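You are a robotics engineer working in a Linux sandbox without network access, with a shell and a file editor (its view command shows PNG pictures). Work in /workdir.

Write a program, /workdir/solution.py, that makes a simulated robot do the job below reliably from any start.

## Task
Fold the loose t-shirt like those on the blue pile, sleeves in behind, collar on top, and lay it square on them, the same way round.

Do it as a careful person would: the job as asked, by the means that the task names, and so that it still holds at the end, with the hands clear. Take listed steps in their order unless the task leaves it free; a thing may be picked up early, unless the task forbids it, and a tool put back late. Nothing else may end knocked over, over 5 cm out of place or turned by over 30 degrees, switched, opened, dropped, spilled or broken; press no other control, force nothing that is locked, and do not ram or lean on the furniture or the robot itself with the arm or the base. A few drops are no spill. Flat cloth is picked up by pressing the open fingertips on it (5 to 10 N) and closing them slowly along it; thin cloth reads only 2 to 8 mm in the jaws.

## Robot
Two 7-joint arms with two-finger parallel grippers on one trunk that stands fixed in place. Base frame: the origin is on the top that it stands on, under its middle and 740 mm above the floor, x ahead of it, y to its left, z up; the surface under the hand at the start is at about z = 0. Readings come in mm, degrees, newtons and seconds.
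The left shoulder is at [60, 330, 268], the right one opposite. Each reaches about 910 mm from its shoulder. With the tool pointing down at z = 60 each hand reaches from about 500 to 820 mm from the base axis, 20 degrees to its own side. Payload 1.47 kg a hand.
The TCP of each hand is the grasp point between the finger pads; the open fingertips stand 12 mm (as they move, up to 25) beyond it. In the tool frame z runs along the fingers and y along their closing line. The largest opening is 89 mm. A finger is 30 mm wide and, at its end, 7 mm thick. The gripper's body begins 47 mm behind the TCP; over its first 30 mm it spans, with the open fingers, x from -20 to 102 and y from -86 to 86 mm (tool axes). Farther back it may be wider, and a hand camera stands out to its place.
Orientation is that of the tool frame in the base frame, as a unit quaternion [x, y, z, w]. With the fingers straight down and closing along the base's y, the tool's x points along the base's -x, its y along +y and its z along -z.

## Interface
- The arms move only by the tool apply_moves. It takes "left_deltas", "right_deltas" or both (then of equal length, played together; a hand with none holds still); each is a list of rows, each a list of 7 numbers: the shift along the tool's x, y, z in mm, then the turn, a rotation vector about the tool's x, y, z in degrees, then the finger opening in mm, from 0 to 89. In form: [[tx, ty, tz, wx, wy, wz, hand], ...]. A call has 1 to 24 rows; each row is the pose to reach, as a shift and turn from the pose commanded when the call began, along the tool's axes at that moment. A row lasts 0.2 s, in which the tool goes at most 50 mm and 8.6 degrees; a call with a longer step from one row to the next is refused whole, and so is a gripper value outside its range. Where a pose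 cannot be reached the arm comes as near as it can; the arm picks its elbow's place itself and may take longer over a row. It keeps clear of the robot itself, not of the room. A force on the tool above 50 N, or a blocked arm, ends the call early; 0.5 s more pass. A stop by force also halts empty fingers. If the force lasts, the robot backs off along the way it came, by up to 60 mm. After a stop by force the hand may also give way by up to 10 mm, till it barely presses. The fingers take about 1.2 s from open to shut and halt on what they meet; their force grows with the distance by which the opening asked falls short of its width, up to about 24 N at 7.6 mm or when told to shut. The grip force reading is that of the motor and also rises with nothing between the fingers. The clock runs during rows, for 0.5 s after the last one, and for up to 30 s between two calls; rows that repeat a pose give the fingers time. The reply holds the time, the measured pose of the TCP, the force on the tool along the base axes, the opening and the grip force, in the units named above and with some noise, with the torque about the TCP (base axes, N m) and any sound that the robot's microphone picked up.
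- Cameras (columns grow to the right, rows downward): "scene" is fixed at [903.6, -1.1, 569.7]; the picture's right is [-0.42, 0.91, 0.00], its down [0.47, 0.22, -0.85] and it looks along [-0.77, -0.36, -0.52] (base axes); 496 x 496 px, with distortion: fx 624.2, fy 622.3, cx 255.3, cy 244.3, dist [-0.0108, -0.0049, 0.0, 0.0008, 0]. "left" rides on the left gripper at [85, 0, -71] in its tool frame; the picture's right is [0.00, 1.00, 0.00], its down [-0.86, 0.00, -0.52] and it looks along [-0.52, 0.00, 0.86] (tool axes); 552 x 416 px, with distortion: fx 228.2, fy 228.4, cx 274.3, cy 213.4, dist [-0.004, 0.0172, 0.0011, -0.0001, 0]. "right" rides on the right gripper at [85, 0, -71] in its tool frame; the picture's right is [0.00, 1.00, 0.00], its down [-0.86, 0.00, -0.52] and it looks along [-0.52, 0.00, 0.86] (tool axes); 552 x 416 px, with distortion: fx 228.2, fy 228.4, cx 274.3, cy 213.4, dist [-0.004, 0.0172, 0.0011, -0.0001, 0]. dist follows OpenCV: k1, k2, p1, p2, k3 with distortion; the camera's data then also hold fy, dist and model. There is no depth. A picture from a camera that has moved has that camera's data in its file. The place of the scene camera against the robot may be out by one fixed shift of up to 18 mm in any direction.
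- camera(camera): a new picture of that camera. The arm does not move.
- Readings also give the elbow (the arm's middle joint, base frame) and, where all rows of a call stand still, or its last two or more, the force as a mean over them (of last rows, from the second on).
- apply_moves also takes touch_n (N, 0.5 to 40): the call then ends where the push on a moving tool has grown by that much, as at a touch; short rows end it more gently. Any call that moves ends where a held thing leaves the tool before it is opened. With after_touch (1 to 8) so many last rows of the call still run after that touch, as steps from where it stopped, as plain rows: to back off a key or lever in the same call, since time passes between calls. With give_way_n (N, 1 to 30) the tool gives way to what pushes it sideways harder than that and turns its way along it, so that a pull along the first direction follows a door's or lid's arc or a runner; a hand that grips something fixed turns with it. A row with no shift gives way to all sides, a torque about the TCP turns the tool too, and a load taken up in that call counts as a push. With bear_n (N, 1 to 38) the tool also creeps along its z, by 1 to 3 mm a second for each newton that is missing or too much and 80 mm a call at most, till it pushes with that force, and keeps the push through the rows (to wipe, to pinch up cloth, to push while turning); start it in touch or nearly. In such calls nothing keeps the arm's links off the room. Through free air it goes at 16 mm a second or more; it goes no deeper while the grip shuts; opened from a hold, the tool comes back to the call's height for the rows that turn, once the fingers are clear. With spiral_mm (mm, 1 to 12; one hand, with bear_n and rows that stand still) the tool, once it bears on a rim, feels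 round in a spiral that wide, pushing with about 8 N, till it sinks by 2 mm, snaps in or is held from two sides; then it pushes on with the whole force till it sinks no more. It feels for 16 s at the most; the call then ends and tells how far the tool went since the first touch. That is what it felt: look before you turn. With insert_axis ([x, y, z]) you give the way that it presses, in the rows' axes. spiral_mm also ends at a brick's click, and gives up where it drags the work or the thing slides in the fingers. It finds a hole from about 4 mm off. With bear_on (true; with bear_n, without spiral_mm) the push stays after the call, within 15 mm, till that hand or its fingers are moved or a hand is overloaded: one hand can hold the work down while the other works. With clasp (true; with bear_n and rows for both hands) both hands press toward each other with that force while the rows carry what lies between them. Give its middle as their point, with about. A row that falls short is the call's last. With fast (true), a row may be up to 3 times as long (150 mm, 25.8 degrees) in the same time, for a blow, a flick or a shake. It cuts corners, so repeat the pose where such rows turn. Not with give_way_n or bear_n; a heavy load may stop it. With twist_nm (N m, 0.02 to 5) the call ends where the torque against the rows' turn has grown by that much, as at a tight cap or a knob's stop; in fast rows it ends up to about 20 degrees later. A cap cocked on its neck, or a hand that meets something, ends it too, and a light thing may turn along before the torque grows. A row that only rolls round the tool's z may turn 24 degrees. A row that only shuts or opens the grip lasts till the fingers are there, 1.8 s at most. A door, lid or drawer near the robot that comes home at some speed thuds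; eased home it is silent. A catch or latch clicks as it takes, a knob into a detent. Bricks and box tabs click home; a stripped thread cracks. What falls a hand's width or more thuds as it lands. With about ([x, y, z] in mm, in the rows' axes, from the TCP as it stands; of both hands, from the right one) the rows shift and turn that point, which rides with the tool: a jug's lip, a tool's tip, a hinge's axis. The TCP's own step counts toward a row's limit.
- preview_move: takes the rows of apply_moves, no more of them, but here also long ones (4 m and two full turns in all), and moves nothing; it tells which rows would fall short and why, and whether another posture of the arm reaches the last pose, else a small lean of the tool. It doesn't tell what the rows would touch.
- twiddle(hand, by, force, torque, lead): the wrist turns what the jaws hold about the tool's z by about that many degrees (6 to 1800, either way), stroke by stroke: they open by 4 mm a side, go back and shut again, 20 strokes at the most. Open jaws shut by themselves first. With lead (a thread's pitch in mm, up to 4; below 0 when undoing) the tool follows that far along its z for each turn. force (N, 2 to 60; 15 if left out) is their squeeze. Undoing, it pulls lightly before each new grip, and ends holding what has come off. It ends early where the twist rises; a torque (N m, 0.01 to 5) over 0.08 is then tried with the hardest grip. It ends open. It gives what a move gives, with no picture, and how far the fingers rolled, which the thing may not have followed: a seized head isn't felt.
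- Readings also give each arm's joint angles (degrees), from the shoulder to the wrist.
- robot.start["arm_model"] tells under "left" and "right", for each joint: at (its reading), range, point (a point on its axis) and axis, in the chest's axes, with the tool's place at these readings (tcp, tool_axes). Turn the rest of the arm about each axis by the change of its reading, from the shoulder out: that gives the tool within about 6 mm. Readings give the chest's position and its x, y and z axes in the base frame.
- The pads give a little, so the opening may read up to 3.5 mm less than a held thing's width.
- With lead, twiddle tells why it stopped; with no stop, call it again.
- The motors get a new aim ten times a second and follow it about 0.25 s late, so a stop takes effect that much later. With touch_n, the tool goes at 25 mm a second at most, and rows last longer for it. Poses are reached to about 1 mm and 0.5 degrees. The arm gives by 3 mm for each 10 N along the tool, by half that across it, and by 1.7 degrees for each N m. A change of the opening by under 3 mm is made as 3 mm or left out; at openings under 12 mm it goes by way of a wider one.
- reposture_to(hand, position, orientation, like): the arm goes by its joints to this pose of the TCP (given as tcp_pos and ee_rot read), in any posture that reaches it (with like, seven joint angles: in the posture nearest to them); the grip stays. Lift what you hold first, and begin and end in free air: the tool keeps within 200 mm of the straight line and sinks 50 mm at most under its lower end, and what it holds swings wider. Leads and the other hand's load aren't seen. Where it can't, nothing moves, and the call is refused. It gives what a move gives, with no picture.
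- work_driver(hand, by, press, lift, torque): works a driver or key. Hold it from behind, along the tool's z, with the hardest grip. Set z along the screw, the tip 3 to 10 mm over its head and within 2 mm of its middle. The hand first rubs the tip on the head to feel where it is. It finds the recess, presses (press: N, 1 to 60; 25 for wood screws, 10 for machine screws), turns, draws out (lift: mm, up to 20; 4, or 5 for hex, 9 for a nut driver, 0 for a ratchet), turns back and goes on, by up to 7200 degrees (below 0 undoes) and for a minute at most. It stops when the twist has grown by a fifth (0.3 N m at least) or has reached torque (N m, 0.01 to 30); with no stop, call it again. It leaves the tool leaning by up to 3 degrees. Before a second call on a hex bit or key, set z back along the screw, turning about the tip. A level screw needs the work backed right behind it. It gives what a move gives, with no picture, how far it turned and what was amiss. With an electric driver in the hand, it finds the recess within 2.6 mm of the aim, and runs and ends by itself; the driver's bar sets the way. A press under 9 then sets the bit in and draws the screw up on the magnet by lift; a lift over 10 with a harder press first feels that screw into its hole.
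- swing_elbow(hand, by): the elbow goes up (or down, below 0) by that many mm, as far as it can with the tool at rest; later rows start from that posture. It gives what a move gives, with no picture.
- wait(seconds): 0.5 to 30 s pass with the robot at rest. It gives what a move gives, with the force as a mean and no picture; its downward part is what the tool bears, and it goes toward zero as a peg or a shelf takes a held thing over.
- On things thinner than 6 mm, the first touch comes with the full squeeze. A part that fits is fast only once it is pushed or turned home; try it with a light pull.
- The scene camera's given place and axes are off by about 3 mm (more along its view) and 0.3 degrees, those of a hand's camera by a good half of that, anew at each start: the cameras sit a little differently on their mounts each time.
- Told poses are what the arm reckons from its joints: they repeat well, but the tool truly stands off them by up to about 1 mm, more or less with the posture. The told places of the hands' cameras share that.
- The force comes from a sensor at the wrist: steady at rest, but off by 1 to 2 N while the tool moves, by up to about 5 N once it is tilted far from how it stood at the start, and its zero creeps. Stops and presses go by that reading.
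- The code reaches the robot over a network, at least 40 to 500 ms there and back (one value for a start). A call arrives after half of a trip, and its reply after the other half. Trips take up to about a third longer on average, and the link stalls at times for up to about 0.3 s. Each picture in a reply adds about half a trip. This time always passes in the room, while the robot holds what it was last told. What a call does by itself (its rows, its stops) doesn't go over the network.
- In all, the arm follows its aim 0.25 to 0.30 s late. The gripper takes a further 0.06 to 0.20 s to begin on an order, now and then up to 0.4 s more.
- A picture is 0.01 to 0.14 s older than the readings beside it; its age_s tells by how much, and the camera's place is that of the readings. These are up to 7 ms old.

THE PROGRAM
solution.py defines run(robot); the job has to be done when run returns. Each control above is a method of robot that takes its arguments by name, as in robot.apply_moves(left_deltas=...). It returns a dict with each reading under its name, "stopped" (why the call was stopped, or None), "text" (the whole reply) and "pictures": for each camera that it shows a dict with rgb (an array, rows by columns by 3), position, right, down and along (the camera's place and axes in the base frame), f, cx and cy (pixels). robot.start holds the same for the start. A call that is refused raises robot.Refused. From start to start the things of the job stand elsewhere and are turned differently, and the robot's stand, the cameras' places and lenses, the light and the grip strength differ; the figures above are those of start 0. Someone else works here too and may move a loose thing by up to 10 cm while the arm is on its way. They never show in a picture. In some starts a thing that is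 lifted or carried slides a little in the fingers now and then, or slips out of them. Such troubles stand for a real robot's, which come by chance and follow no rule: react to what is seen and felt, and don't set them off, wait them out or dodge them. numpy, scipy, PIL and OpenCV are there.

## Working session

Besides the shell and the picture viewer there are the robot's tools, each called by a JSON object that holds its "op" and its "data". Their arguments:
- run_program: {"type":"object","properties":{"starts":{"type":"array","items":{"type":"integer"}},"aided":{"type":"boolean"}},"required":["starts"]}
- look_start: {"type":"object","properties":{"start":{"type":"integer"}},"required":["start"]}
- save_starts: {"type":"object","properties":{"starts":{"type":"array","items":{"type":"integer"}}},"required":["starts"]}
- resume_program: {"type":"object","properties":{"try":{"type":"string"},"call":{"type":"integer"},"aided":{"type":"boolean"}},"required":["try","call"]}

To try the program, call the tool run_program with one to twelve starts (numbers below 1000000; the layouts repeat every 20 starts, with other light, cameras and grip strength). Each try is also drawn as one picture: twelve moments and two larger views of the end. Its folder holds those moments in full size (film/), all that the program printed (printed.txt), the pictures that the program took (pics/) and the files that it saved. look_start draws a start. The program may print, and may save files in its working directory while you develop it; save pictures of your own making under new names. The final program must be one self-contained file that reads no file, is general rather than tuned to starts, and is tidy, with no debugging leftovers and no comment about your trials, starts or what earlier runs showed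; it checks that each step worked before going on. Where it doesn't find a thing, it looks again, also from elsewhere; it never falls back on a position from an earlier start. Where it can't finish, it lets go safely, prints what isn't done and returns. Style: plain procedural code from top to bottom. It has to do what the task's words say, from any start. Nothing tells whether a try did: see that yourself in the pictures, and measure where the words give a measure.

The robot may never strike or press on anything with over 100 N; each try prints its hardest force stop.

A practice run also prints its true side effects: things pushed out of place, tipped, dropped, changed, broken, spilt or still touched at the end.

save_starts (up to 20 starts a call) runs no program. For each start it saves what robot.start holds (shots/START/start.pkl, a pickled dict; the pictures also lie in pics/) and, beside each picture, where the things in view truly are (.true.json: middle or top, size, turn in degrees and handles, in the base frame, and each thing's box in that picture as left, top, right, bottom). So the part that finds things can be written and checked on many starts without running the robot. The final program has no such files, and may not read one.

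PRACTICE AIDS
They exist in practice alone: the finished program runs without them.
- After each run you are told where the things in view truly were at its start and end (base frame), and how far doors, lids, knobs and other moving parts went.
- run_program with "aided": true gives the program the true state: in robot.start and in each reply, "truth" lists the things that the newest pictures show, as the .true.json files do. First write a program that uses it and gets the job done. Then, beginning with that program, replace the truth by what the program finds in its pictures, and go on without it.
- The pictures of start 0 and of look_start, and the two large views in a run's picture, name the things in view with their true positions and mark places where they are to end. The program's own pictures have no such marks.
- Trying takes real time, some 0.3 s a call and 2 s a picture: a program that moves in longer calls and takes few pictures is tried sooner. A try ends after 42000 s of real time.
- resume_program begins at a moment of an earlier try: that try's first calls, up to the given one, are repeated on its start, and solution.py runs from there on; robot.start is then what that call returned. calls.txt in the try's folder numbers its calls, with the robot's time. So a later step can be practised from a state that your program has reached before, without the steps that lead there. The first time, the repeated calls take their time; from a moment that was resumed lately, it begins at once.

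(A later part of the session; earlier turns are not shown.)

View /workdir/dev/m4.png

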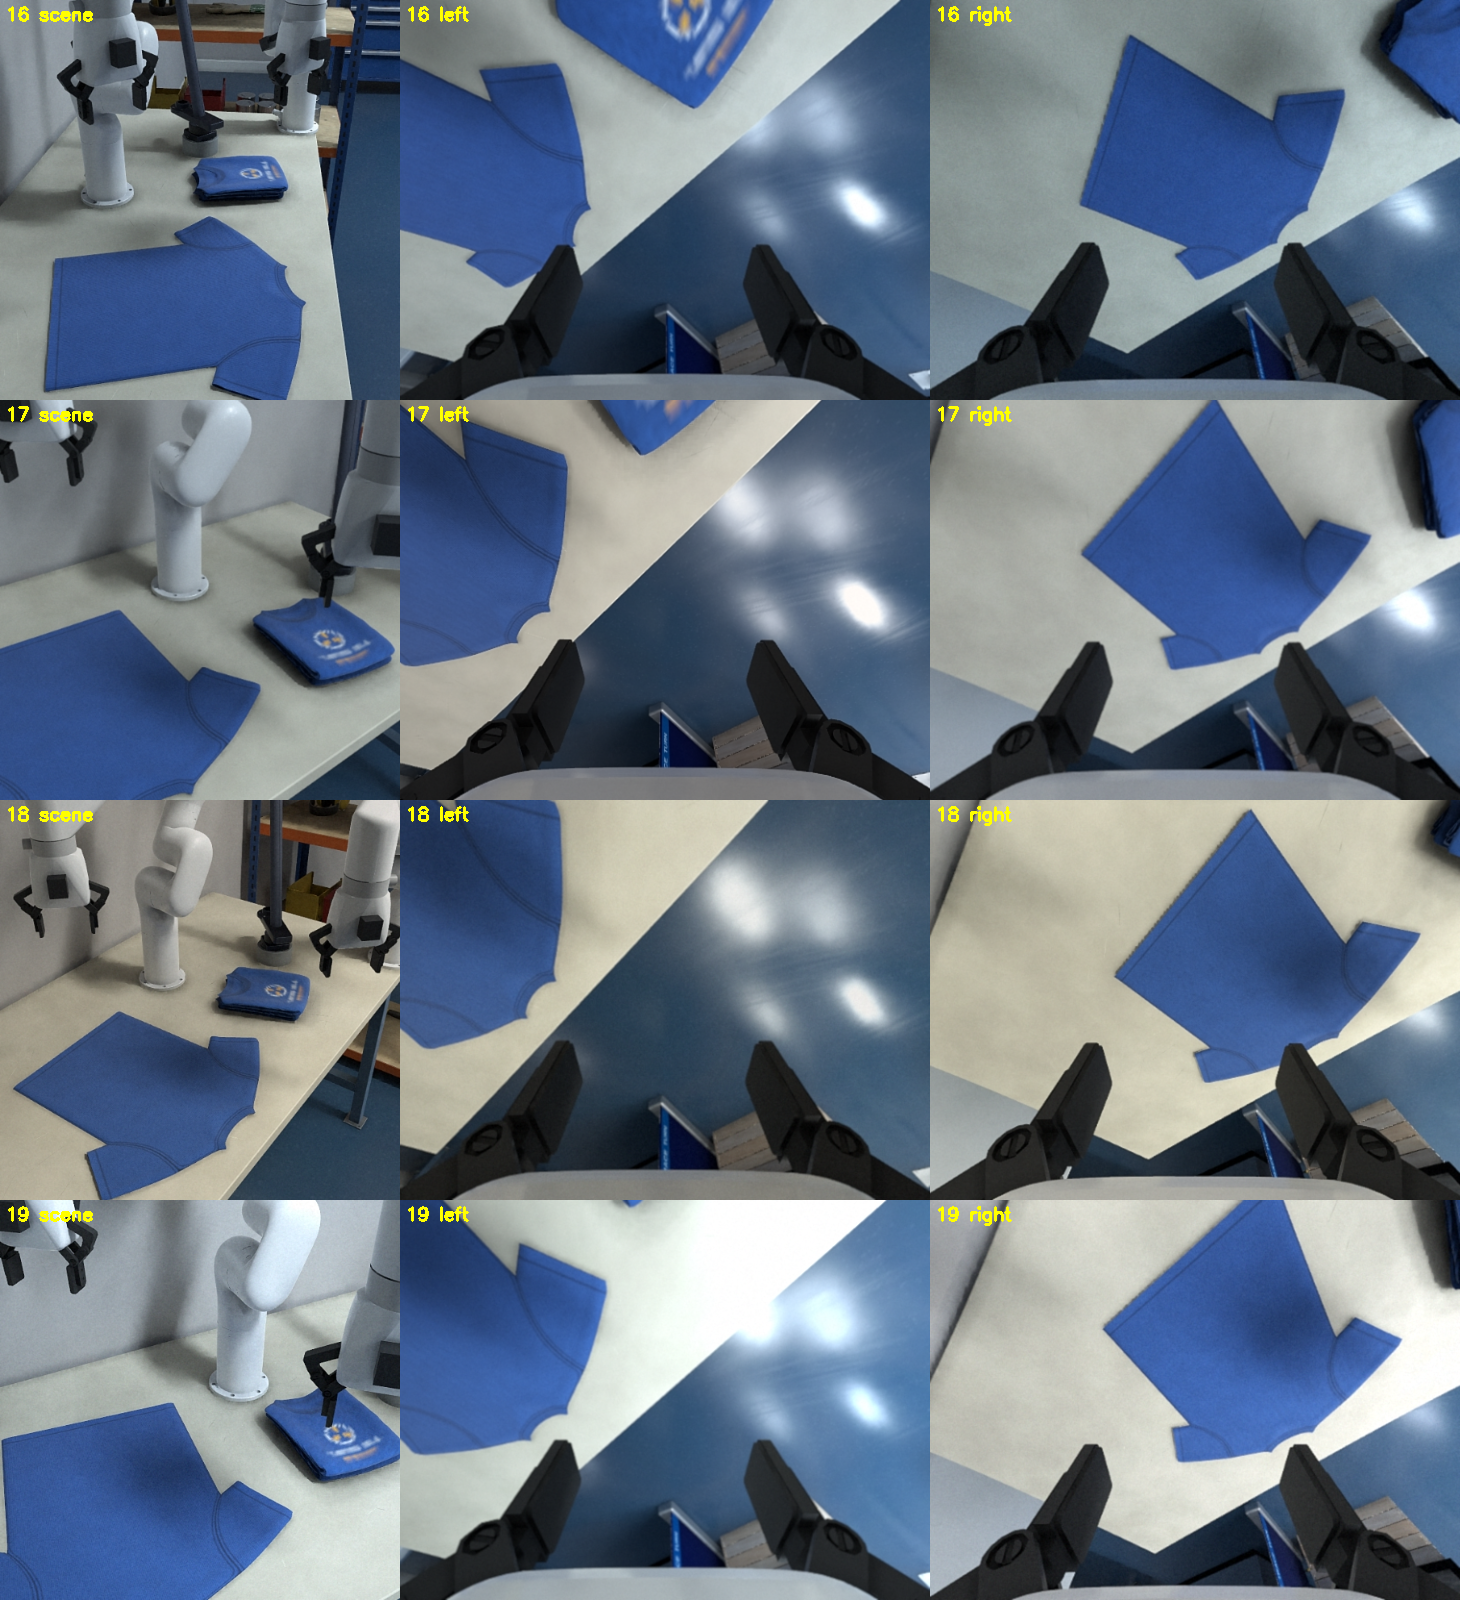

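```bash
cd /workdir; cat > dev/top.py <<'E'
import pickle,cv2,numpy as np,sys,json
def project(p,P):
    d=P-np.asarray(p['position'])
    z=d@np.asarray(p['along']); x=d@np.asarray(p['right'])/z; y=d@np.asarray(p['down'])/z
    k1,k2,p1,p2,k3=p['dist']; r2=x*x+y*y; g=1+k1*r2+k2*r2*r2+k3*r2**3
    xd=x*g+2*p1*x*y+p2*(r2+2*x*x); yd=y*g+p1*(r2+2*y*y)+2*p2*x*y
    u=p['f']*xd+p['cx']; v=p['fy']*yd+p['cy']
    bad=(z<=1)|(r2>3)
    return np.where(bad,-1e4,u),np.where(bad,-1e4,v)
def top(p,z=2,x0=-300,x1=1100,y0=-1000,y1=500,s=2):
    X,Y=np.meshgrid(np.arange(x0,x1,s),np.arange(y1,y0,-s))
    u,v=project(p,np.dstack([X,Y,np.full(X.shape,z)]).astype(float))
    return cv2.remap(p['rgb'],u.astype('f4'),v.astype('f4'),cv2.INTER_LINEAR)
if __name__=='__main__':
    rows=[]
    for s in map(int,sys.argv[1:]):
        d=pickle.load(open(f'shots/{s}/start.pkl','rb'))
        ims=[top(d['pictures'][c],s=2.5) for c in ['scene','left','right']]
        for im in ims:
            for q in [(60,330),(60,-330),(0,0)]:
                cv2.circle(im,(int((q[0]+300)/2.5),int((500-q[1])/2.5)),5,(255,0,0),-1)
        rows.append(np.hstack(ims))
    cv2.imwrite('dev/t.png',np.vstack(rows)[:,:,::-1])
E
python3 dev/top.py 4 12
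```

```text
(no output)
```

View /workdir/dev/t.png

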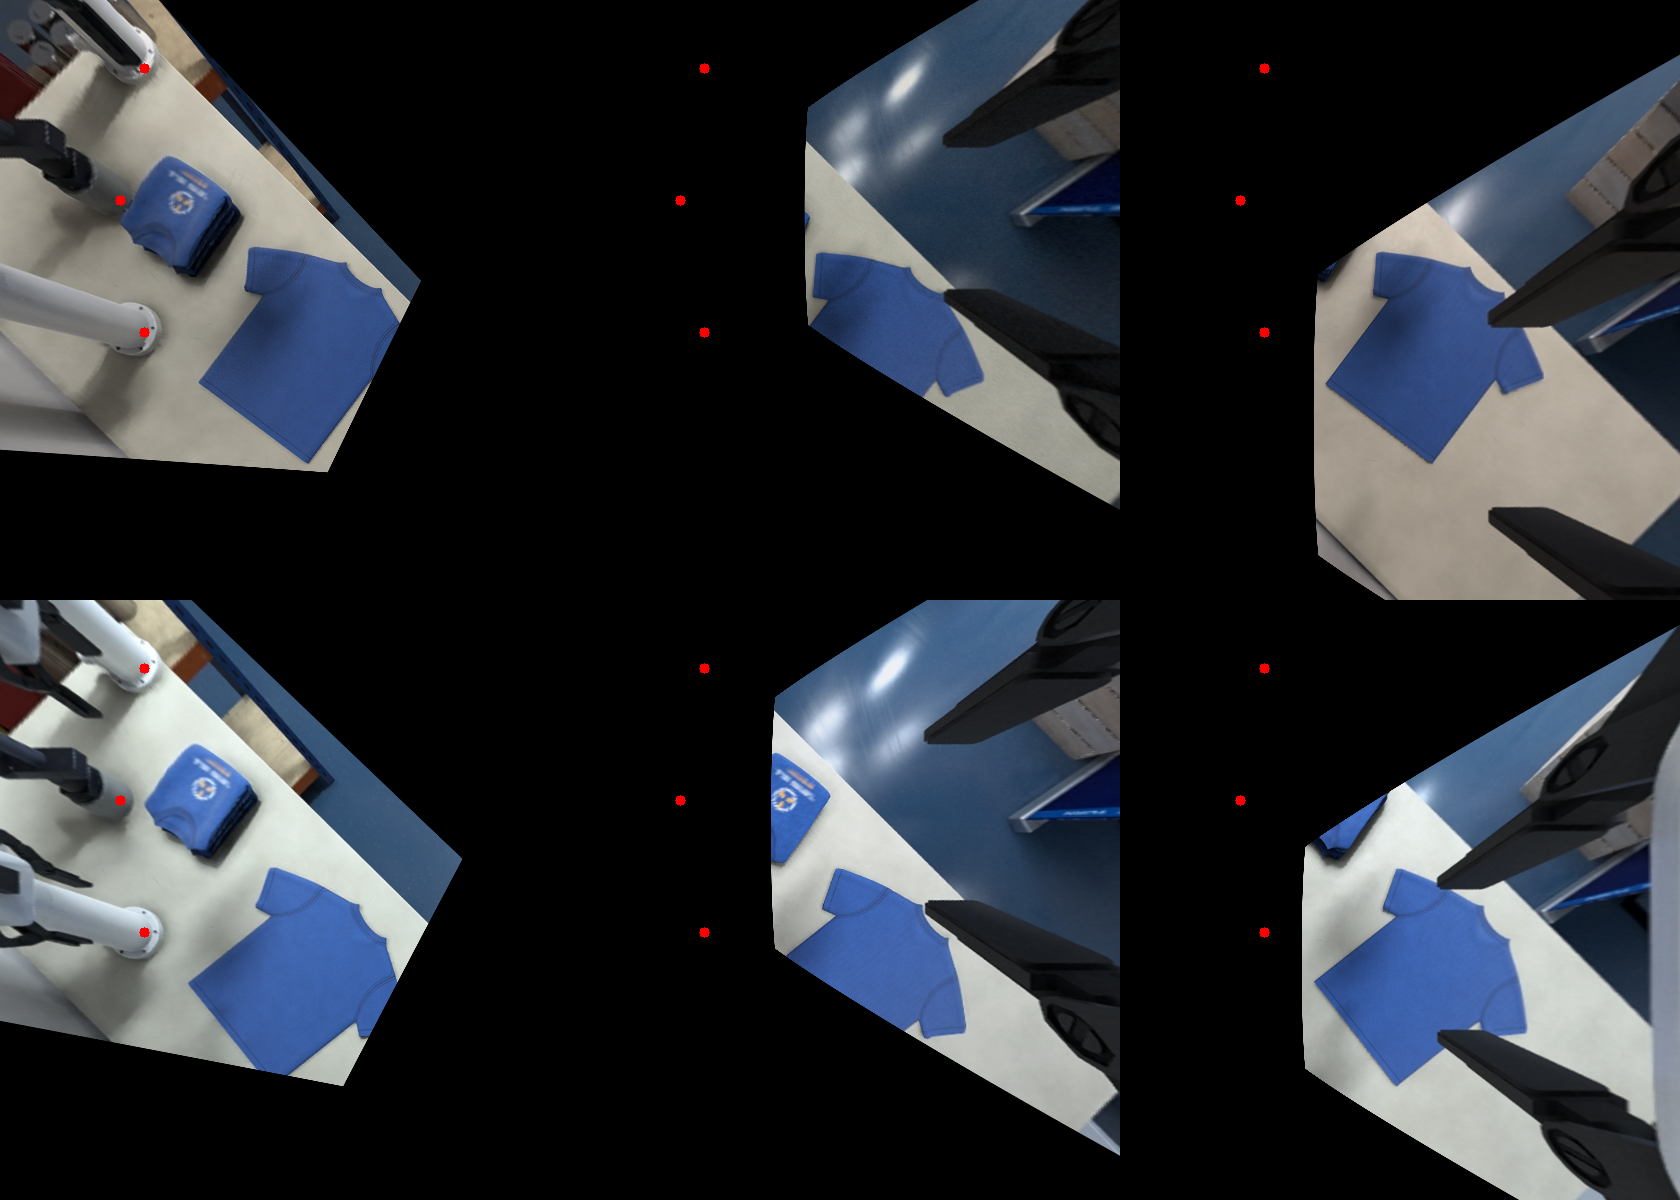

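```bash
cd /workdir; cat > dev/lib.py <<'E'
import numpy as np, cv2, time
from scipy.spatial.transform import Rotation as Rot, Slerp
S={}
def upd(r):
    S['r']=r
    return r
def pose(h):
    r=S['r']
    return np.array(r[h+'_tcp_pos'],float),Rot.from_quat(r[h+'_ee_rot'])
def down(yaw,tilt=0,tdir=0):
    """tool down; yaw: heading of camera view (tool -x); tilt: fingers lean toward heading tdir"""
    R=Rot.from_euler('z',yaw,degrees=True)*Rot.from_quat([0,1,0,0])
    ax=np.array([np.sin(np.radians(tdir)),-np.cos(np.radians(tdir)),0])
    return Rot.from_rotvec(ax*np.radians(tilt))*R
def rows(h,path):
    p0,R0=pose(h)
    return [list(map(float,np.r_[R0.inv().apply(p-p0),(R0.inv()*R).as_rotvec(degrees=True),g])) for p,R,g in path]
def line(a,b,g,step=45,ang=8,n=None):
    (p0,R0),(p1,R1)=a,b
    d=(R0.inv()*R1)
    if n is None: n=int(max(1,np.ceil(np.linalg.norm(p1-p0)/step),np.ceil(np.degrees(d.magnitude())/ang)))
    return [(p0+(p1-p0)*k/n,R0*Rot.from_rotvec(d.as_rotvec()*k/n),g) for k in range(1,n+1)]
def show(tag,h):
    r=S['r']
    print(f"{tag:12s} t={r['t']:.1f} {h} p={r[h+'_tcp_pos']} F={r[h+'_contact_force']} w={r[h+'_gripper_width']} gf={r[h+'_grip_force']} q={r[h+'_joint angles']} stop={r['stopped']} pics={list(r.get('pictures',{}))}",flush=True)
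def play(robot,paths,tag='',**kw):
    n=max(len(p) for p in paths.values())
    paths={h:p+[p[-1]]*(n-len(p)) for h,p in paths.items()}
    for i in range(0,n,24):
        upd(robot.apply_moves(**{h+'_deltas':rows(h,p[i:i+24]) for h,p in paths.items()},**kw))
        for h in paths: show(tag,h)
        if S['r']['stopped']: break
    return S['r']
def goto(robot,h,p,R,g,step=45,tag='goto',**kw):
    return play(robot,{h:line(pose(h),(np.array(p,float),R),g,step)},tag,**kw)
def snap(robot,c):
    return robot.camera(camera=c)['pictures'][c]
def shirt_frame(t):
    c=np.array(t['own_corners'])[:,:2]
    o=(c[0]+c[1])/2; u=(c[0]-c[1]); u/=np.linalg.norm(u); v=np.array([-u[1],u[0]])
    return o,u,v
def truth(r,name='blue t-shirt'):
    T=r['truth']
    T=T['things'] if isinstance(T,dict) else T
    return [t for t in T if t['name']==name]
E
cat > dev/e1.py <<'E'
def run(robot):
    t0=time.time()
    upd(robot.start)
    print(robot.start['truth'])
    o,u,v=shirt_frame(truth(robot.start)[0])
    W=lambda a,b,z: np.r_[o+a*u+b*v,z]
    hd=np.degrees(np.arctan2(u[1],u[0]))
    h='right'
    goto(robot,h,W(0,150,400),down(hd,-20,hd),89)
    print(S['r']['text'])
    snap(robot,h)
    R=down(hd+90)
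    goto(robot,h,W(215,340,60),R,50)
    goto(robot,h,W(215,340,5),R,50,step=5,touch_n=4)
    print(S['r']['text'],time.time()-t0)
    snap(robot,h)
    p,R=pose(h)
    play(robot,{h:[(p,R,g) for g in list(np.linspace(45,0,10))+[0,0]]},'pinch',bear_n=7)
    print(S['r']['text'],time.time()-t0)
    snap(robot,h)
    path=[]
    for th in np.linspace(0,np.pi,16)[1:]:
        path.append((W(95+120*np.cos(th),340,32+95*np.sin(th)),R,0))
    play(robot,{h:path[:8]},'arc')
    snap(robot,h);snap(robot,'scene')
    play(robot,{h:path[8:]},'arc')
    snap(robot,h);snap(robot,'scene')
    p,R=pose(h)
    play(robot,{h:[(p,R,40)]*3},'open')
    goto(robot,h,p+[0,0,100],R,40,step=20)
    goto(robot,h,W(0,150,400),down(hd,-20,hd),89)
    snap(robot,h);snap(robot,'scene')
    print(time.time()-t0)
E
cat dev/lib.py dev/e1.py > solution.py
```

```text
(no output)
```

{"op": "run_program", "data": {"starts": [4], "aided": true}}

```text
start 4: the program ran to its end; ended at 29 s after 18 calls; force stops 0; side effects: none; picture: runs/002_start4/film.png
truly, at the start (base frame, mm): blue t-shirt middle [484.0, -372.0, 2.0], its own corners (two of the hem, then the upper outer ends) [[477.0, -657.0, 2.0], [211.0, -456.0, 2.0], [352.0, -128.0, 3.0], [754.0, -433.0, 3.0]], the middle of its top edge [606.0, -210.0, 2.0], 100% lying open; folded blue t-shirt middle [204.0, -79.0, 31.0], turned 145.0 degrees; folded blue t-shirt middle [195.0, -89.0, 10.0], turned 143.0 degrees
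truly, at the end (base frame, mm): blue t-shirt middle [483.0, -357.0, 5.0], its own corners (two of the hem, then the upper outer ends) [[508.0, -600.0, 2.0], [235.0, -445.0, 2.0], [403.0, -131.0, 2.0], [555.0, -283.0, 19.0]], the middle of its top edge [648.0, -236.0, 2.0], 76% lying open; folded blue t-shirt middle [204.0, -79.0, 31.0], turned 145.0 degrees; folded blue t-shirt middle [195.0, -89.0, 10.0], turned 143.0 degrees
69.6, -135.4]
left_elbow: [156.9, 254.0, 538.9]
right_tcp_pos: [720.5, -414.9, 25.7]
right_ee_rot: [-0.444, 0.896, 0.002, 0.001]
right_contact_force: [0.0, -0.5, 1.1]
right_wrist_torque: [0.05, -0.02, 0.0]
right_gripper_width: 49.9
right_grip_force: 0.2
right_joint angles: [-156.6, -66.9, 125.9, 69.2, 53.4, 68.7, 96.2]
right_elbow: [335.0, -256.9, 353.9]
right joints allow a turn about the tool's z of: [80.0, -280.0]
chest position: [0.1, -0.1, 267.9]
chest axes: [[1.0, 0.0, 0.0], [0.0, 1.0, 0.0], [0.0, 0.0, 1.0]]
stopped in row 9 (right hand): the force on the tool changed by as much as was asked; the commanded pose now lies on the row's line, as far along as the tool got 12.196753978729248
pinch        t=17.6 right p=[721.4, -415.2, 27.2] F=[-0.5, 0.5, 6.6] w=4.3 gf=5.2 q=[-156.3, -66.8, 125.7, 69.5, 53.6, 68.3, 95.6] stop=None pics=[]
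t: 17.6
left_tcp_pos: [460.8, -40.4, 245.0]
left_ee_rot: [-0.001, 1.0, 0.0, 0.0]
left_contact_force: [0.2, 0.0, 0.1]
left_mean force: [0.11, 0.0, 0.04]
left_wrist_torque: [0.0, 0.03, 0.0]
left_gripper_width: 88.8
left_grip_force: 0.1
left_joint angles: [33.7, 14.3, 10.3, 96.4, -2.7, 69.6, -135.4]
left_elbow: [156.9, 254.0, 538.9]
right_tcp_pos: [721.4, -415.2, 27.2]
right_ee_rot: [-0.447, 0.895, -0.001, 0.004]
right_contact_force: [-0.5, 0.5, 6.6]
right_mean force: [-0.71, 0.44, 6.93]
right_wrist_torque: [0.02, 0.03, 0.0]
right_gripper_width: 4.3
right_grip_force: 5.2
right_joint angles: [-156.3, -66.8, 125.7, 69.5, 53.6, 68.3, 95.6]
right_elbow: [334.9, -256.0, 355.1]
right joints allow a turn about the tool's z of: [80.0, -280.0]
chest position: [0.1, -0.1, 267.9]
chest axes: [[1.0, 0.0, 0.0002], [0.0, 1.0, -0.0001], [-0.0002, 0.0001, 1.0]] 102.03203177452087
arc          t=19.9 right p=[614.2, -334.7, 121.6] F=[-0.2, 0.0, -0.2] w=4.3 gf=4.4 q=[-126.2, -45.7, 111.7, 102.2, 46.4, 66.3, 97.6] stop=None pics=[]
arc          t=22.2 right p=[529.1, -270.9, 32.7] F=[-0.5, -0.2, 1.4] w=4.3 gf=4.1 q=[-110.1, -44.1, 114.3, 123.6, 55.5, 50.9, 96.8] stop=None pics=[]
open         t=24.3 right p=[529.4, -269.8, 32.1] F=[-0.3, 0.5, 0.7] w=39.1 gf=0.0 q=[-110.0, -44.1, 114.4, 123.5, 55.5, 50.9, 96.9] stop=None pics=[]
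goto         t=26.1 right p=[528.4, -271.1, 132.8] F=[-0.1, 0.0, 0.0] w=39.6 gf=0.0 q=[-99.0, -36.4, 98.0, 121.7, 42.9, 60.7, 103.7] stop=None pics=[]
goto         t=29.2 right p=[434.6, -436.9, 400.6] F=[-0.3, 0.1, 0.2] w=88.8 gf=0.0 q=[-132.1, -41.3, 72.9, 81.5, 36.1, 127.0, 165.1] stop=None pics=[]
167.60439157485962
```

View /workdir/runs/002_start4/film.png

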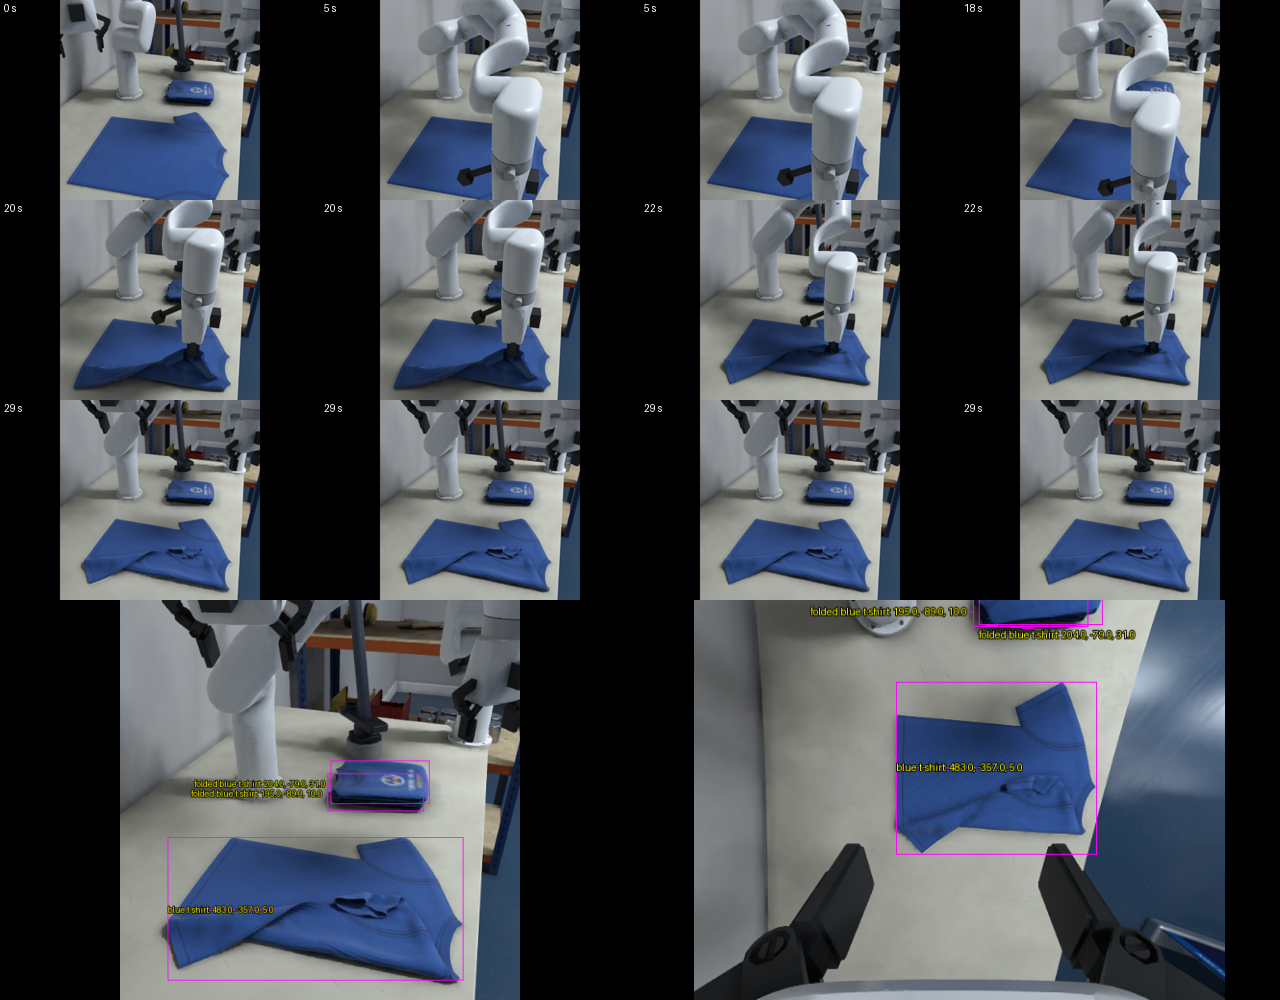

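```bash
cd /workdir; ls -R runs/002_start4; cat runs/002_start4/calls.txt; head -c 3500 runs/002_start4/printed.txt
```

```text
runs/002_start4:
calls.txt
film
film.png
pics
printed.txt
solution.py

runs/002_start4/film:
00_0s.png
01_5s.png
02_5s.png
03_18s.png
04_20s.png
05_20s.png
06_22s.png
07_22s.png
08_29s.png
09_29s.png
10_29s.png
11_29s.png

runs/002_start4/pics:
000_left.json
000_left.png
000_right.json
000_right.png
000_scene.json
000_scene.png
002_right.json
002_right.png
006_right.json
006_right.png
009_right.json
009_right.png
011_right.json
011_right.png
012_scene.json
012_scene.png
014_right.json
014_right.png
015_scene.json
015_scene.png
020_right.json
020_right.png
021_scene.json
021_scene.png
1 2.0 s apply_moves
2 2.1 s camera
3 5.2 s apply_moves
4 7.6 s apply_moves
5 7.7 s camera
6 17.6 s apply_moves
7 17.7 s camera
8 19.9 s apply_moves
9 20.0 s camera
10 20.1 s camera
11 22.2 s apply_moves
12 22.3 s camera
13 22.4 s camera
14 24.3 s apply_moves
15 26.1 s apply_moves
16 29.2 s apply_moves
17 29.2 s camera
18 29.4 s camera
[{'name': 'blue t-shirt', 'centre': [484.0, -372.0, 2.0], 'corners': [[477.0, -657.0, 2.0], [754.0, -433.0, 3.0], [352.0, -128.0, 3.0], [211.0, -456.0, 2.0]], 'top_z': 8.0, 'own_corners': [[477.0, -657.0, 2.0], [211.0, -456.0, 2.0], [352.0, -128.0, 3.0], [754.0, -433.0, 3.0]], 'lies_open': 1.0, 'neck': [606.0, -210.0, 2.0]}, {'name': 'folded blue t-shirt', 'centre': [204.0, -79.0, 31.0], 'size': [189.0, 229.0, 21.0], 'yaw': 145.0, 'tilt': 0, 'foot_top_z': [21.0, 42.0]}, {'name': 'folded blue t-shirt', 'centre': [195.0, -89.0, 10.0], 'size': [189.0, 229.0, 21.0], 'yaw': 143.0, 'tilt': 0, 'foot_top_z': [-2.0, 22.0]}]
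goto         t=2.0 right p=[435.0, -436.5, 400.0] F=[-0.2, -0.1, -0.1] w=88.8 gf=0.2 q=[-126.2, -28.4, 80.9, 83.2, 26.8, 120.1, 175.5] stop=None pics=[]
t: 2.0
left_tcp_pos: [460.8, -40.5, 245.0]
left_ee_rot: [0.0, 1.0, 0.0, 0.0]
left_contact_force: [0.2, 0.1, 0.1]
left_wrist_torque: [-0.02, 0.03, 0.0]
left_gripper_width: 88.8
left_grip_force: 0.1
left_joint angles: [33.7, 14.3, 10.3, 96.4, -2.7, 69.6, -135.4]
left_elbow: [156.9, 254.0, 538.9]
right_tcp_pos: [435.0, -436.5, 400.0]
right_ee_rot: [0.313, 0.934, 0.054, -0.164]
right_contact_force: [-0.2, -0.1, -0.1]
right_wrist_torque: [0.02, -0.02, 0.02]
right_gripper_width: 88.8
right_grip_force: 0.2
right_joint angles: [-126.2, -28.4, 80.9, 83.2, 26.8, 120.1, 175.5]
right_elbow: [180.0, -253.8, 530.0]
right joints allow a turn about the tool's z of: [30.0, -360.0]
chest position: [0.1, -0.1, 267.9]
chest axes: [[1.0, 0.0001, 0.0], [-0.0001, 1.0, 0.0], [0.0, 0.0, 1.0]]
goto         t=5.2 right p=[719.8, -414.0, 59.4] F=[-0.2, 0.0, 0.4] w=49.9 gf=0.1 q=[-156.3, -63.9, 124.9, 68.8, 51.1, 71.5, 96.9] stop=None pics=[]
goto         t=7.6 right p=[720.5, -414.9, 25.7] F=[0.0, -0.5, 1.1] w=49.9 gf=0.2 q=[-156.6, -66.9, 125.9, 69.2, 53.4, 68.7, 96.2] stop=stopped in row 9 (right hand): the force on the tool changed by as much as was asked; the commanded pose now lies on the row's line, as far along as the tool got pics=[]
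t: 7.6
left_tcp_pos: [460.9, -40.4, 244.9]
left_ee_rot: [-0.001, 1.0, 0.0, -0.001]
left_contact_force: [0.1, -0.2, 0.0]
left_wrist_torque: [0.04, 0.01, 0.0]
left_gripper_width: 88.8
left_grip_force: 0.0
left_joint angles: [33.7, 14.3, 10.3, 96.4, -2.7, 69.6, -135.4]
left_elbow: [156.9, 254.0, 538.9]
right_tcp_pos: [720.5, -414.9, 25.7]
right_ee_rot: [-0.444, 0.896, 0.002, 0.001]
right_contact_force: [0.0, -0.5, 1.1]
right_wrist_torque: [0.05, -0.02, 0.0]
right_gripper_width: 49.9
right_grip_force: 0.2
right_joint angles: [-156.6, -66.9, 125.9, 69.2, 53.4, 68.7, 96.2]
right_elbow: [335.0, -256.9, 353.9]
right joints allow a turn about the tool's z of: [80.0, -280.0]
chest position: [0.1, -0.1, 267.9]
chest axes: [[1.0, 0.0, 0.0], [0.0, 1.0, 0.0], [0.0, 0.0, 1.0]]
stopped in row 9 (right hand): the force on the tool changed by as much as was asked; the commanded pose now lies on the row's line, as far along as the tool got 12.196753978729248
pinch        t=17.6 right p=[721.4, -415.2, 27.2] F=[-0.5, 0.5, 6.6] w=4.3 gf=5.2 q=[-156.3, -66.8, 125.7, 69.5, 53.6, 68.3, 95.6] stop=None pics=[]
t: 17.6
left_tcp_pos: [460.8, -40.4, 245.0]
left_ee_rot: [-0.001, 1.0, 0.0, 0.0]
left_contact_force: [0.2, 0.0, 0.1]
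left_mean force: [0.11, 0.0, 0.04]
left_wrist_torque: [0.0, 0.03, 0.0]
left_gripper_width: 88.8
left_grip_force: 0.1
left_joint angles: [33.7, 14.3, 10.3, 96.4, -2.7, 69.6, -135.4]
left_elbow: [156.9, 254.0, 538.9]
right_tcp_pos: [721.4, -415.2, 27.2]
right_ee_rot: [-0.
```

```bash
cd /workdir; cat > dev/v.py <<'E'
"""v.py rundir [names...]  -> montage dev/v.png ; name with prefix t: gives top view in table frame"""
import sys,json,glob,os,cv2,numpy as np
sys.path.insert(0,os.path.dirname(__file__))
from top import project
def load(f):
    p=json.load(open(f[:-4]+'.json')); p['rgb']=cv2.imread(f)[:,:,::-1].copy(); return p
A=np.array([1,-1,0])/2**.5; B=np.array([1,1,0])/2**.5
def ttop(p,z=3,a0=50,a1=950,b0=-280,b1=400,s=1.25):
    a,b=np.meshgrid(np.arange(a0,a1,s),np.arange(b1,b0,-s))
    P=a[...,None]*A+b[...,None]*B+np.array([0,0,z])
    u,v=project(p,P)
    im=cv2.remap(p['rgb'],u.astype('f4'),v.astype('f4'),cv2.INTER_CUBIC)
    for x in range(-1000,1000,100):
        for y in range(-1000,1000,100):
            cv2.circle(im,(int((x-a0)/s),int((b1-y)/s)),1,(255,0,0),-1)
    return im
def mont(ims,cols,out='dev/v.png'):
    H=max(i.shape[0] for i in ims);W=max(i.shape[1] for i in ims)
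    ims=[np.pad(i,((0,H-i.shape[0]),(0,W-i.shape[1]),(0,0))) for i in ims]
    while len(ims)%cols: ims.append(np.zeros_like(ims[0]))
    cv2.imwrite(out,np.vstack([np.hstack(ims[i:i+cols]) for i in range(0,len(ims),cols)])[:,:,::-1])
if __name__=='__main__':
    d=glob.glob(f'runs/{sys.argv[1]}*')[0]; names=sys.argv[2:]
    if not names: names=[os.path.basename(f)[:-4] for f in sorted(glob.glob(d+'/pics/*.png')) if not os.path.basename(f).startswith('000')]
    ims=[]
    for n in names:
        t=n.startswith('t'); f=sorted(glob.glob(f"{d}/pics/{n.lstrip('t')}*.png"))[0]
        p=load(f); im=ttop(p) if t else p['rgb']
        cv2.putText(im,os.path.basename(f)[:-4],(5,18),0,0.55,(255,255,0),2); ims.append(im)
    mont(ims,min(len(ims),2 if any(n.startswith('t') for n in names) else 3))
E
python3 dev/v.py 002 t002 t020 006 009 012 015
```

```text
(no output)
```

View /workdir/dev/v.png

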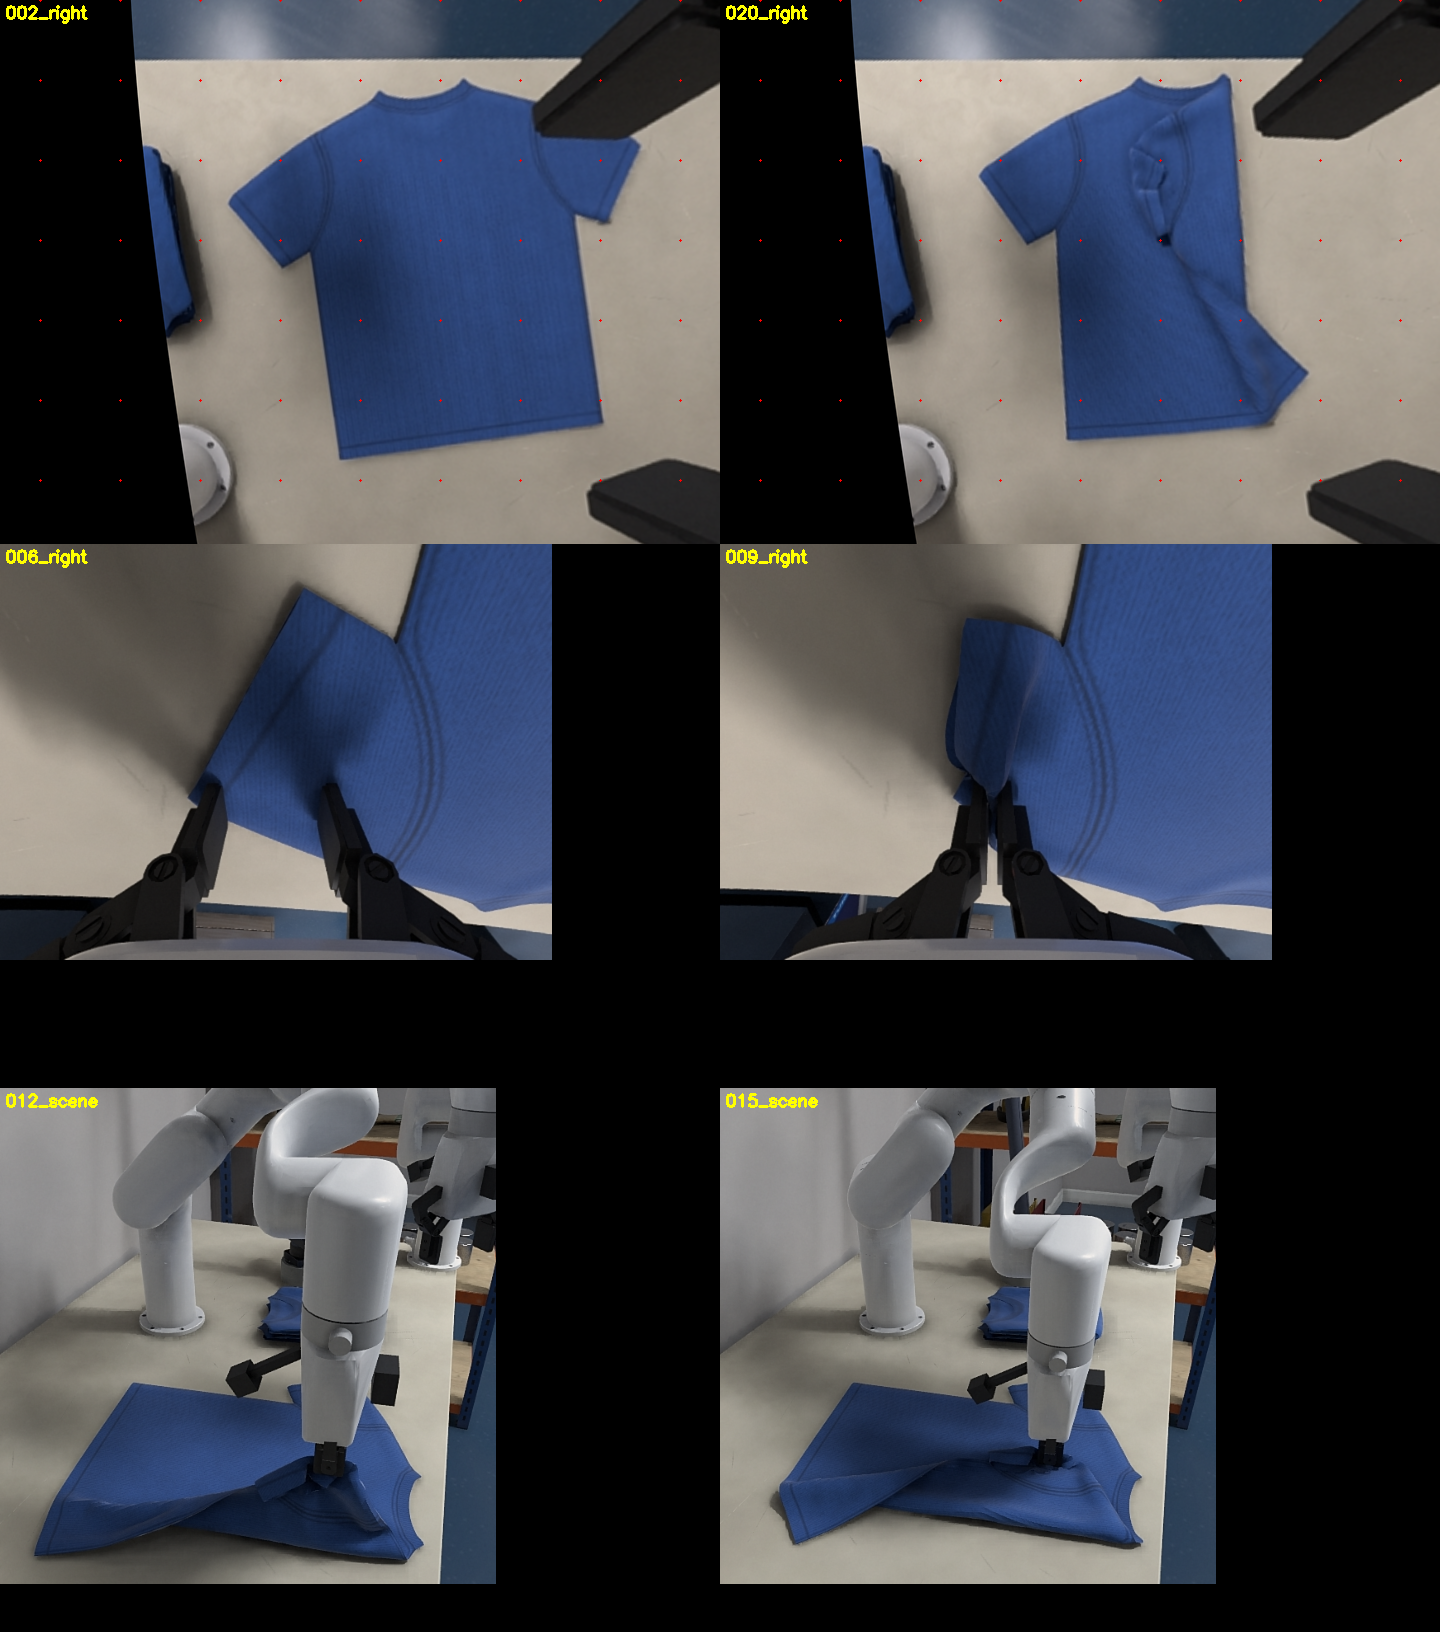

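```bash
cd /workdir; python3 dev/v.py 002 t000_scene t006 t012 t021
```

```text
(no output)
```

View /workdir/dev/v.png

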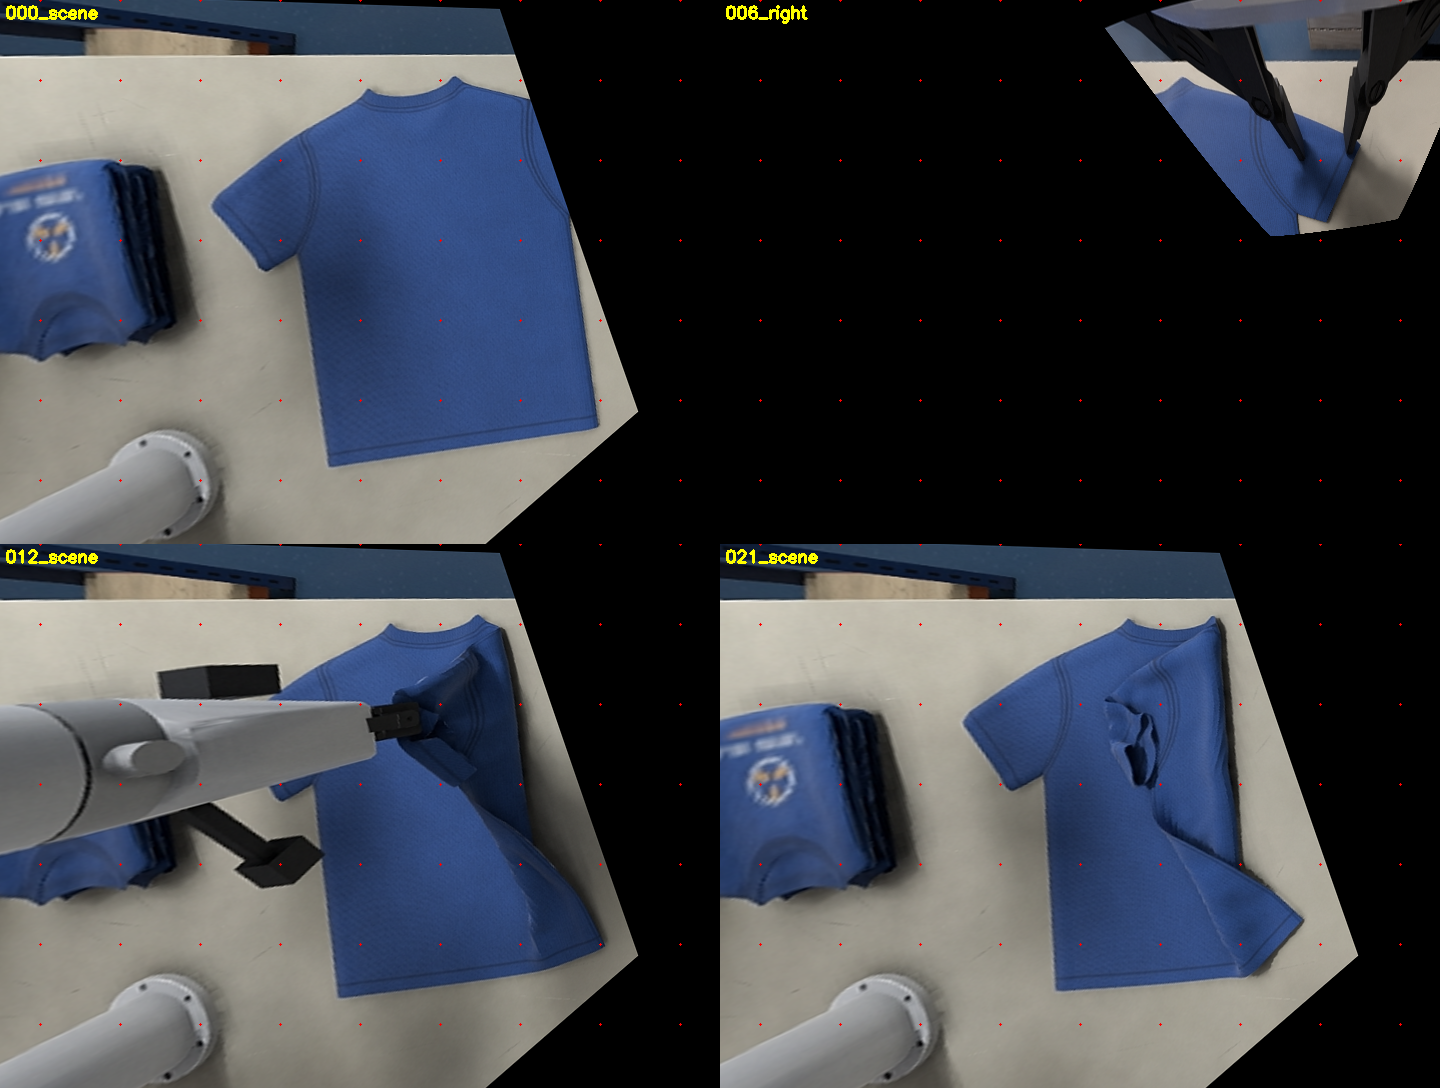

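```bash
cd /workdir; cat >> dev/lib.py <<'E'
AA=np.array([1,-1,0])/2**.5; BB=np.array([1,1,0])/2**.5; UP=np.array([0,0,1.])
def T(a,b,z): return a*AA+b*BB+z*UP
def hd(d): return np.degrees(np.arctan2(d[1],d[0]))
def unit(d): return d/np.linalg.norm(d)
def rotz(d,a): return Rot.from_euler('z',a,degrees=True).apply(d)
def tip(w): return np.interp(w,[0,20,35,50,70,89],[25,24.7,23.7,22,18,12])
def yaw_for(n,near):
    y=hd(n)+90
    return y+180*np.round((near-y)/180)
def yaw_now(h):
    x=pose(h)[1].apply([0,1,0]); return (hd(x)-90-30)%360+30
def travel(robot,h,p,yaw,g,tilt=0,tdir=0,tag='travel'):
    p0,R0=pose(h); y0=S.get('yaw'+h,0.0); p=np.array(p,float)
    R1=down(yaw,tilt,tdir)
    T0=(R0*down(y0).inv()).as_rotvec(); T1=(R1*down(yaw).inv()).as_rotvec()
    n=int(max(1,np.ceil(np.linalg.norm(p-p0)/47),np.ceil(np.hypot(yaw-y0,np.degrees(np.linalg.norm(T1-T0))*1.3)/7.5)))
    path=[(p0+(p-p0)*s,Rot.from_rotvec(T0+(T1-T0)*s)*down(y0+(yaw-y0)*s),g) for s in np.linspace(0,1,n+1)[1:]]
    S['yaw'+h]=yaw
    return play(robot,{h:path},tag)
def view(robot,a=520,b=110,z=430,yaw=225,scene=True):
    travel(robot,'right',T(a,b,z),yaw,89,17,yaw+180,'view')
    r=robot.camera(camera='right'); S['view']=r
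    if scene: snap(robot,'scene')
    return r
def pinch(robot,h,edge,n,w0,near=225,over=1,zc=4,force=7,dw=5,pics=True):
    """edge: point on the edge; n: outward normal; outer finger's inner face 'over' mm inside the edge"""
    yaw=yaw_for(n,near)
    c=edge-n*(over+w0/2); c[2]=zc+tip(w0)
    travel(robot,h,c+UP*50,yaw,w0)
    R=down(yaw)
    play(robot,{h:line(pose(h),(c+UP*7,R),w0,step=25)},'lower')
    play(robot,{h:line(pose(h),(c-UP*10,R),w0,step=5)},'touch',touch_n=4)
    if pics: snap(robot,h)
    p=pose(h)[0]
    ws=np.linspace(w0,0,int(w0/dw)+1)[1:]
    path=[(p,R,w0)]*2+[(p-n*(w0-max(w,4))/2,R,w) for w in ws]
    path+=[path[-1]]*2
    play(robot,{h:path},'pinch',bear_n=force)
    if pics: snap(robot,h)
    return yaw
def carry(robot,h,goal,yaw1,height,tilt,tdir,n=14,tag='fold'):
    p0=pose(h)[0]-UP*25; y0=S['yaw'+h]
    path=[]
    for s in np.linspace(0,1,n+1)[1:]:
        e=(1-np.cos(np.pi*s))/2*0.5+s*0.5
        q=p0+(goal-p0)*e+UP*height*np.sin(np.pi*s)
        R=down(y0+(yaw1-y0)*s,tilt*s,tdir)
        path.append((q-R.apply([0,0,25]),R,0))
    S['yaw'+h]=yaw1
    return play(robot,{h:path},tag)
def release(robot,h,w=35,away=None):
    p,R=pose(h)
    if away is None: away=R.apply([0,0,-60])
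    play(robot,{h:[(p,R,w)]+line((p,R),(p+away,R),w,step=20)+[(p+away+UP*40,R,w)]},'release')
E
cat > dev/e2.py <<'E'
def run(robot):
    t0=time.time()
    upd(robot.start)
    t=truth(robot.start)[0]
    var={484:(30,40),471:(40,0),501:(22,40)}[int(t['centre'][0])]
    w0,tilt=var
    h='right'
    r=view(robot,scene=False)
    o,u,v=[np.r_[x,0] for x in shirt_frame(truth(r)[0])]
    W=lambda a,b,z=0: o+a*u+b*v+z*UP
    c=94.5
    n=0.92*u-0.39*v
    yaw=pinch(robot,h,W(230,295),n,w0)
    G=pose(h)[0]; gu=(G-o)@u; gv=(G-o)@v
    carry(robot,h,W(2*c-gu+8,gv,16),yaw_for(0.92*u+0.39*v,yaw),0.7*(gu-c),tilt,hd(u))
    snap(robot,h);snap(robot,'scene')
    release(robot,h)
    r=view(robot)
    print(truth(r),time.time()-t0)
    P=np.array(truth(r)[0]['own_corners'][0]);P[2]=0
    goal=W(2*c-166.5,0)
    n=unit(P-goal)
    yaw=pinch(robot,h,P-n*10,n,w0)
    G=pose(h)[0].copy();G[2]=0
    d=np.linalg.norm(P-G)
    carry(robot,h,goal+n*(d+4)+UP*14,yaw,35,tilt,hd(n),n=9)
    snap(robot,h);snap(robot,'scene')
    release(robot,h)
    r=view(robot)
    print(truth(r),time.time()-t0)
E
cat dev/lib.py dev/e2.py > solution.py
```

```text
(no output)
```

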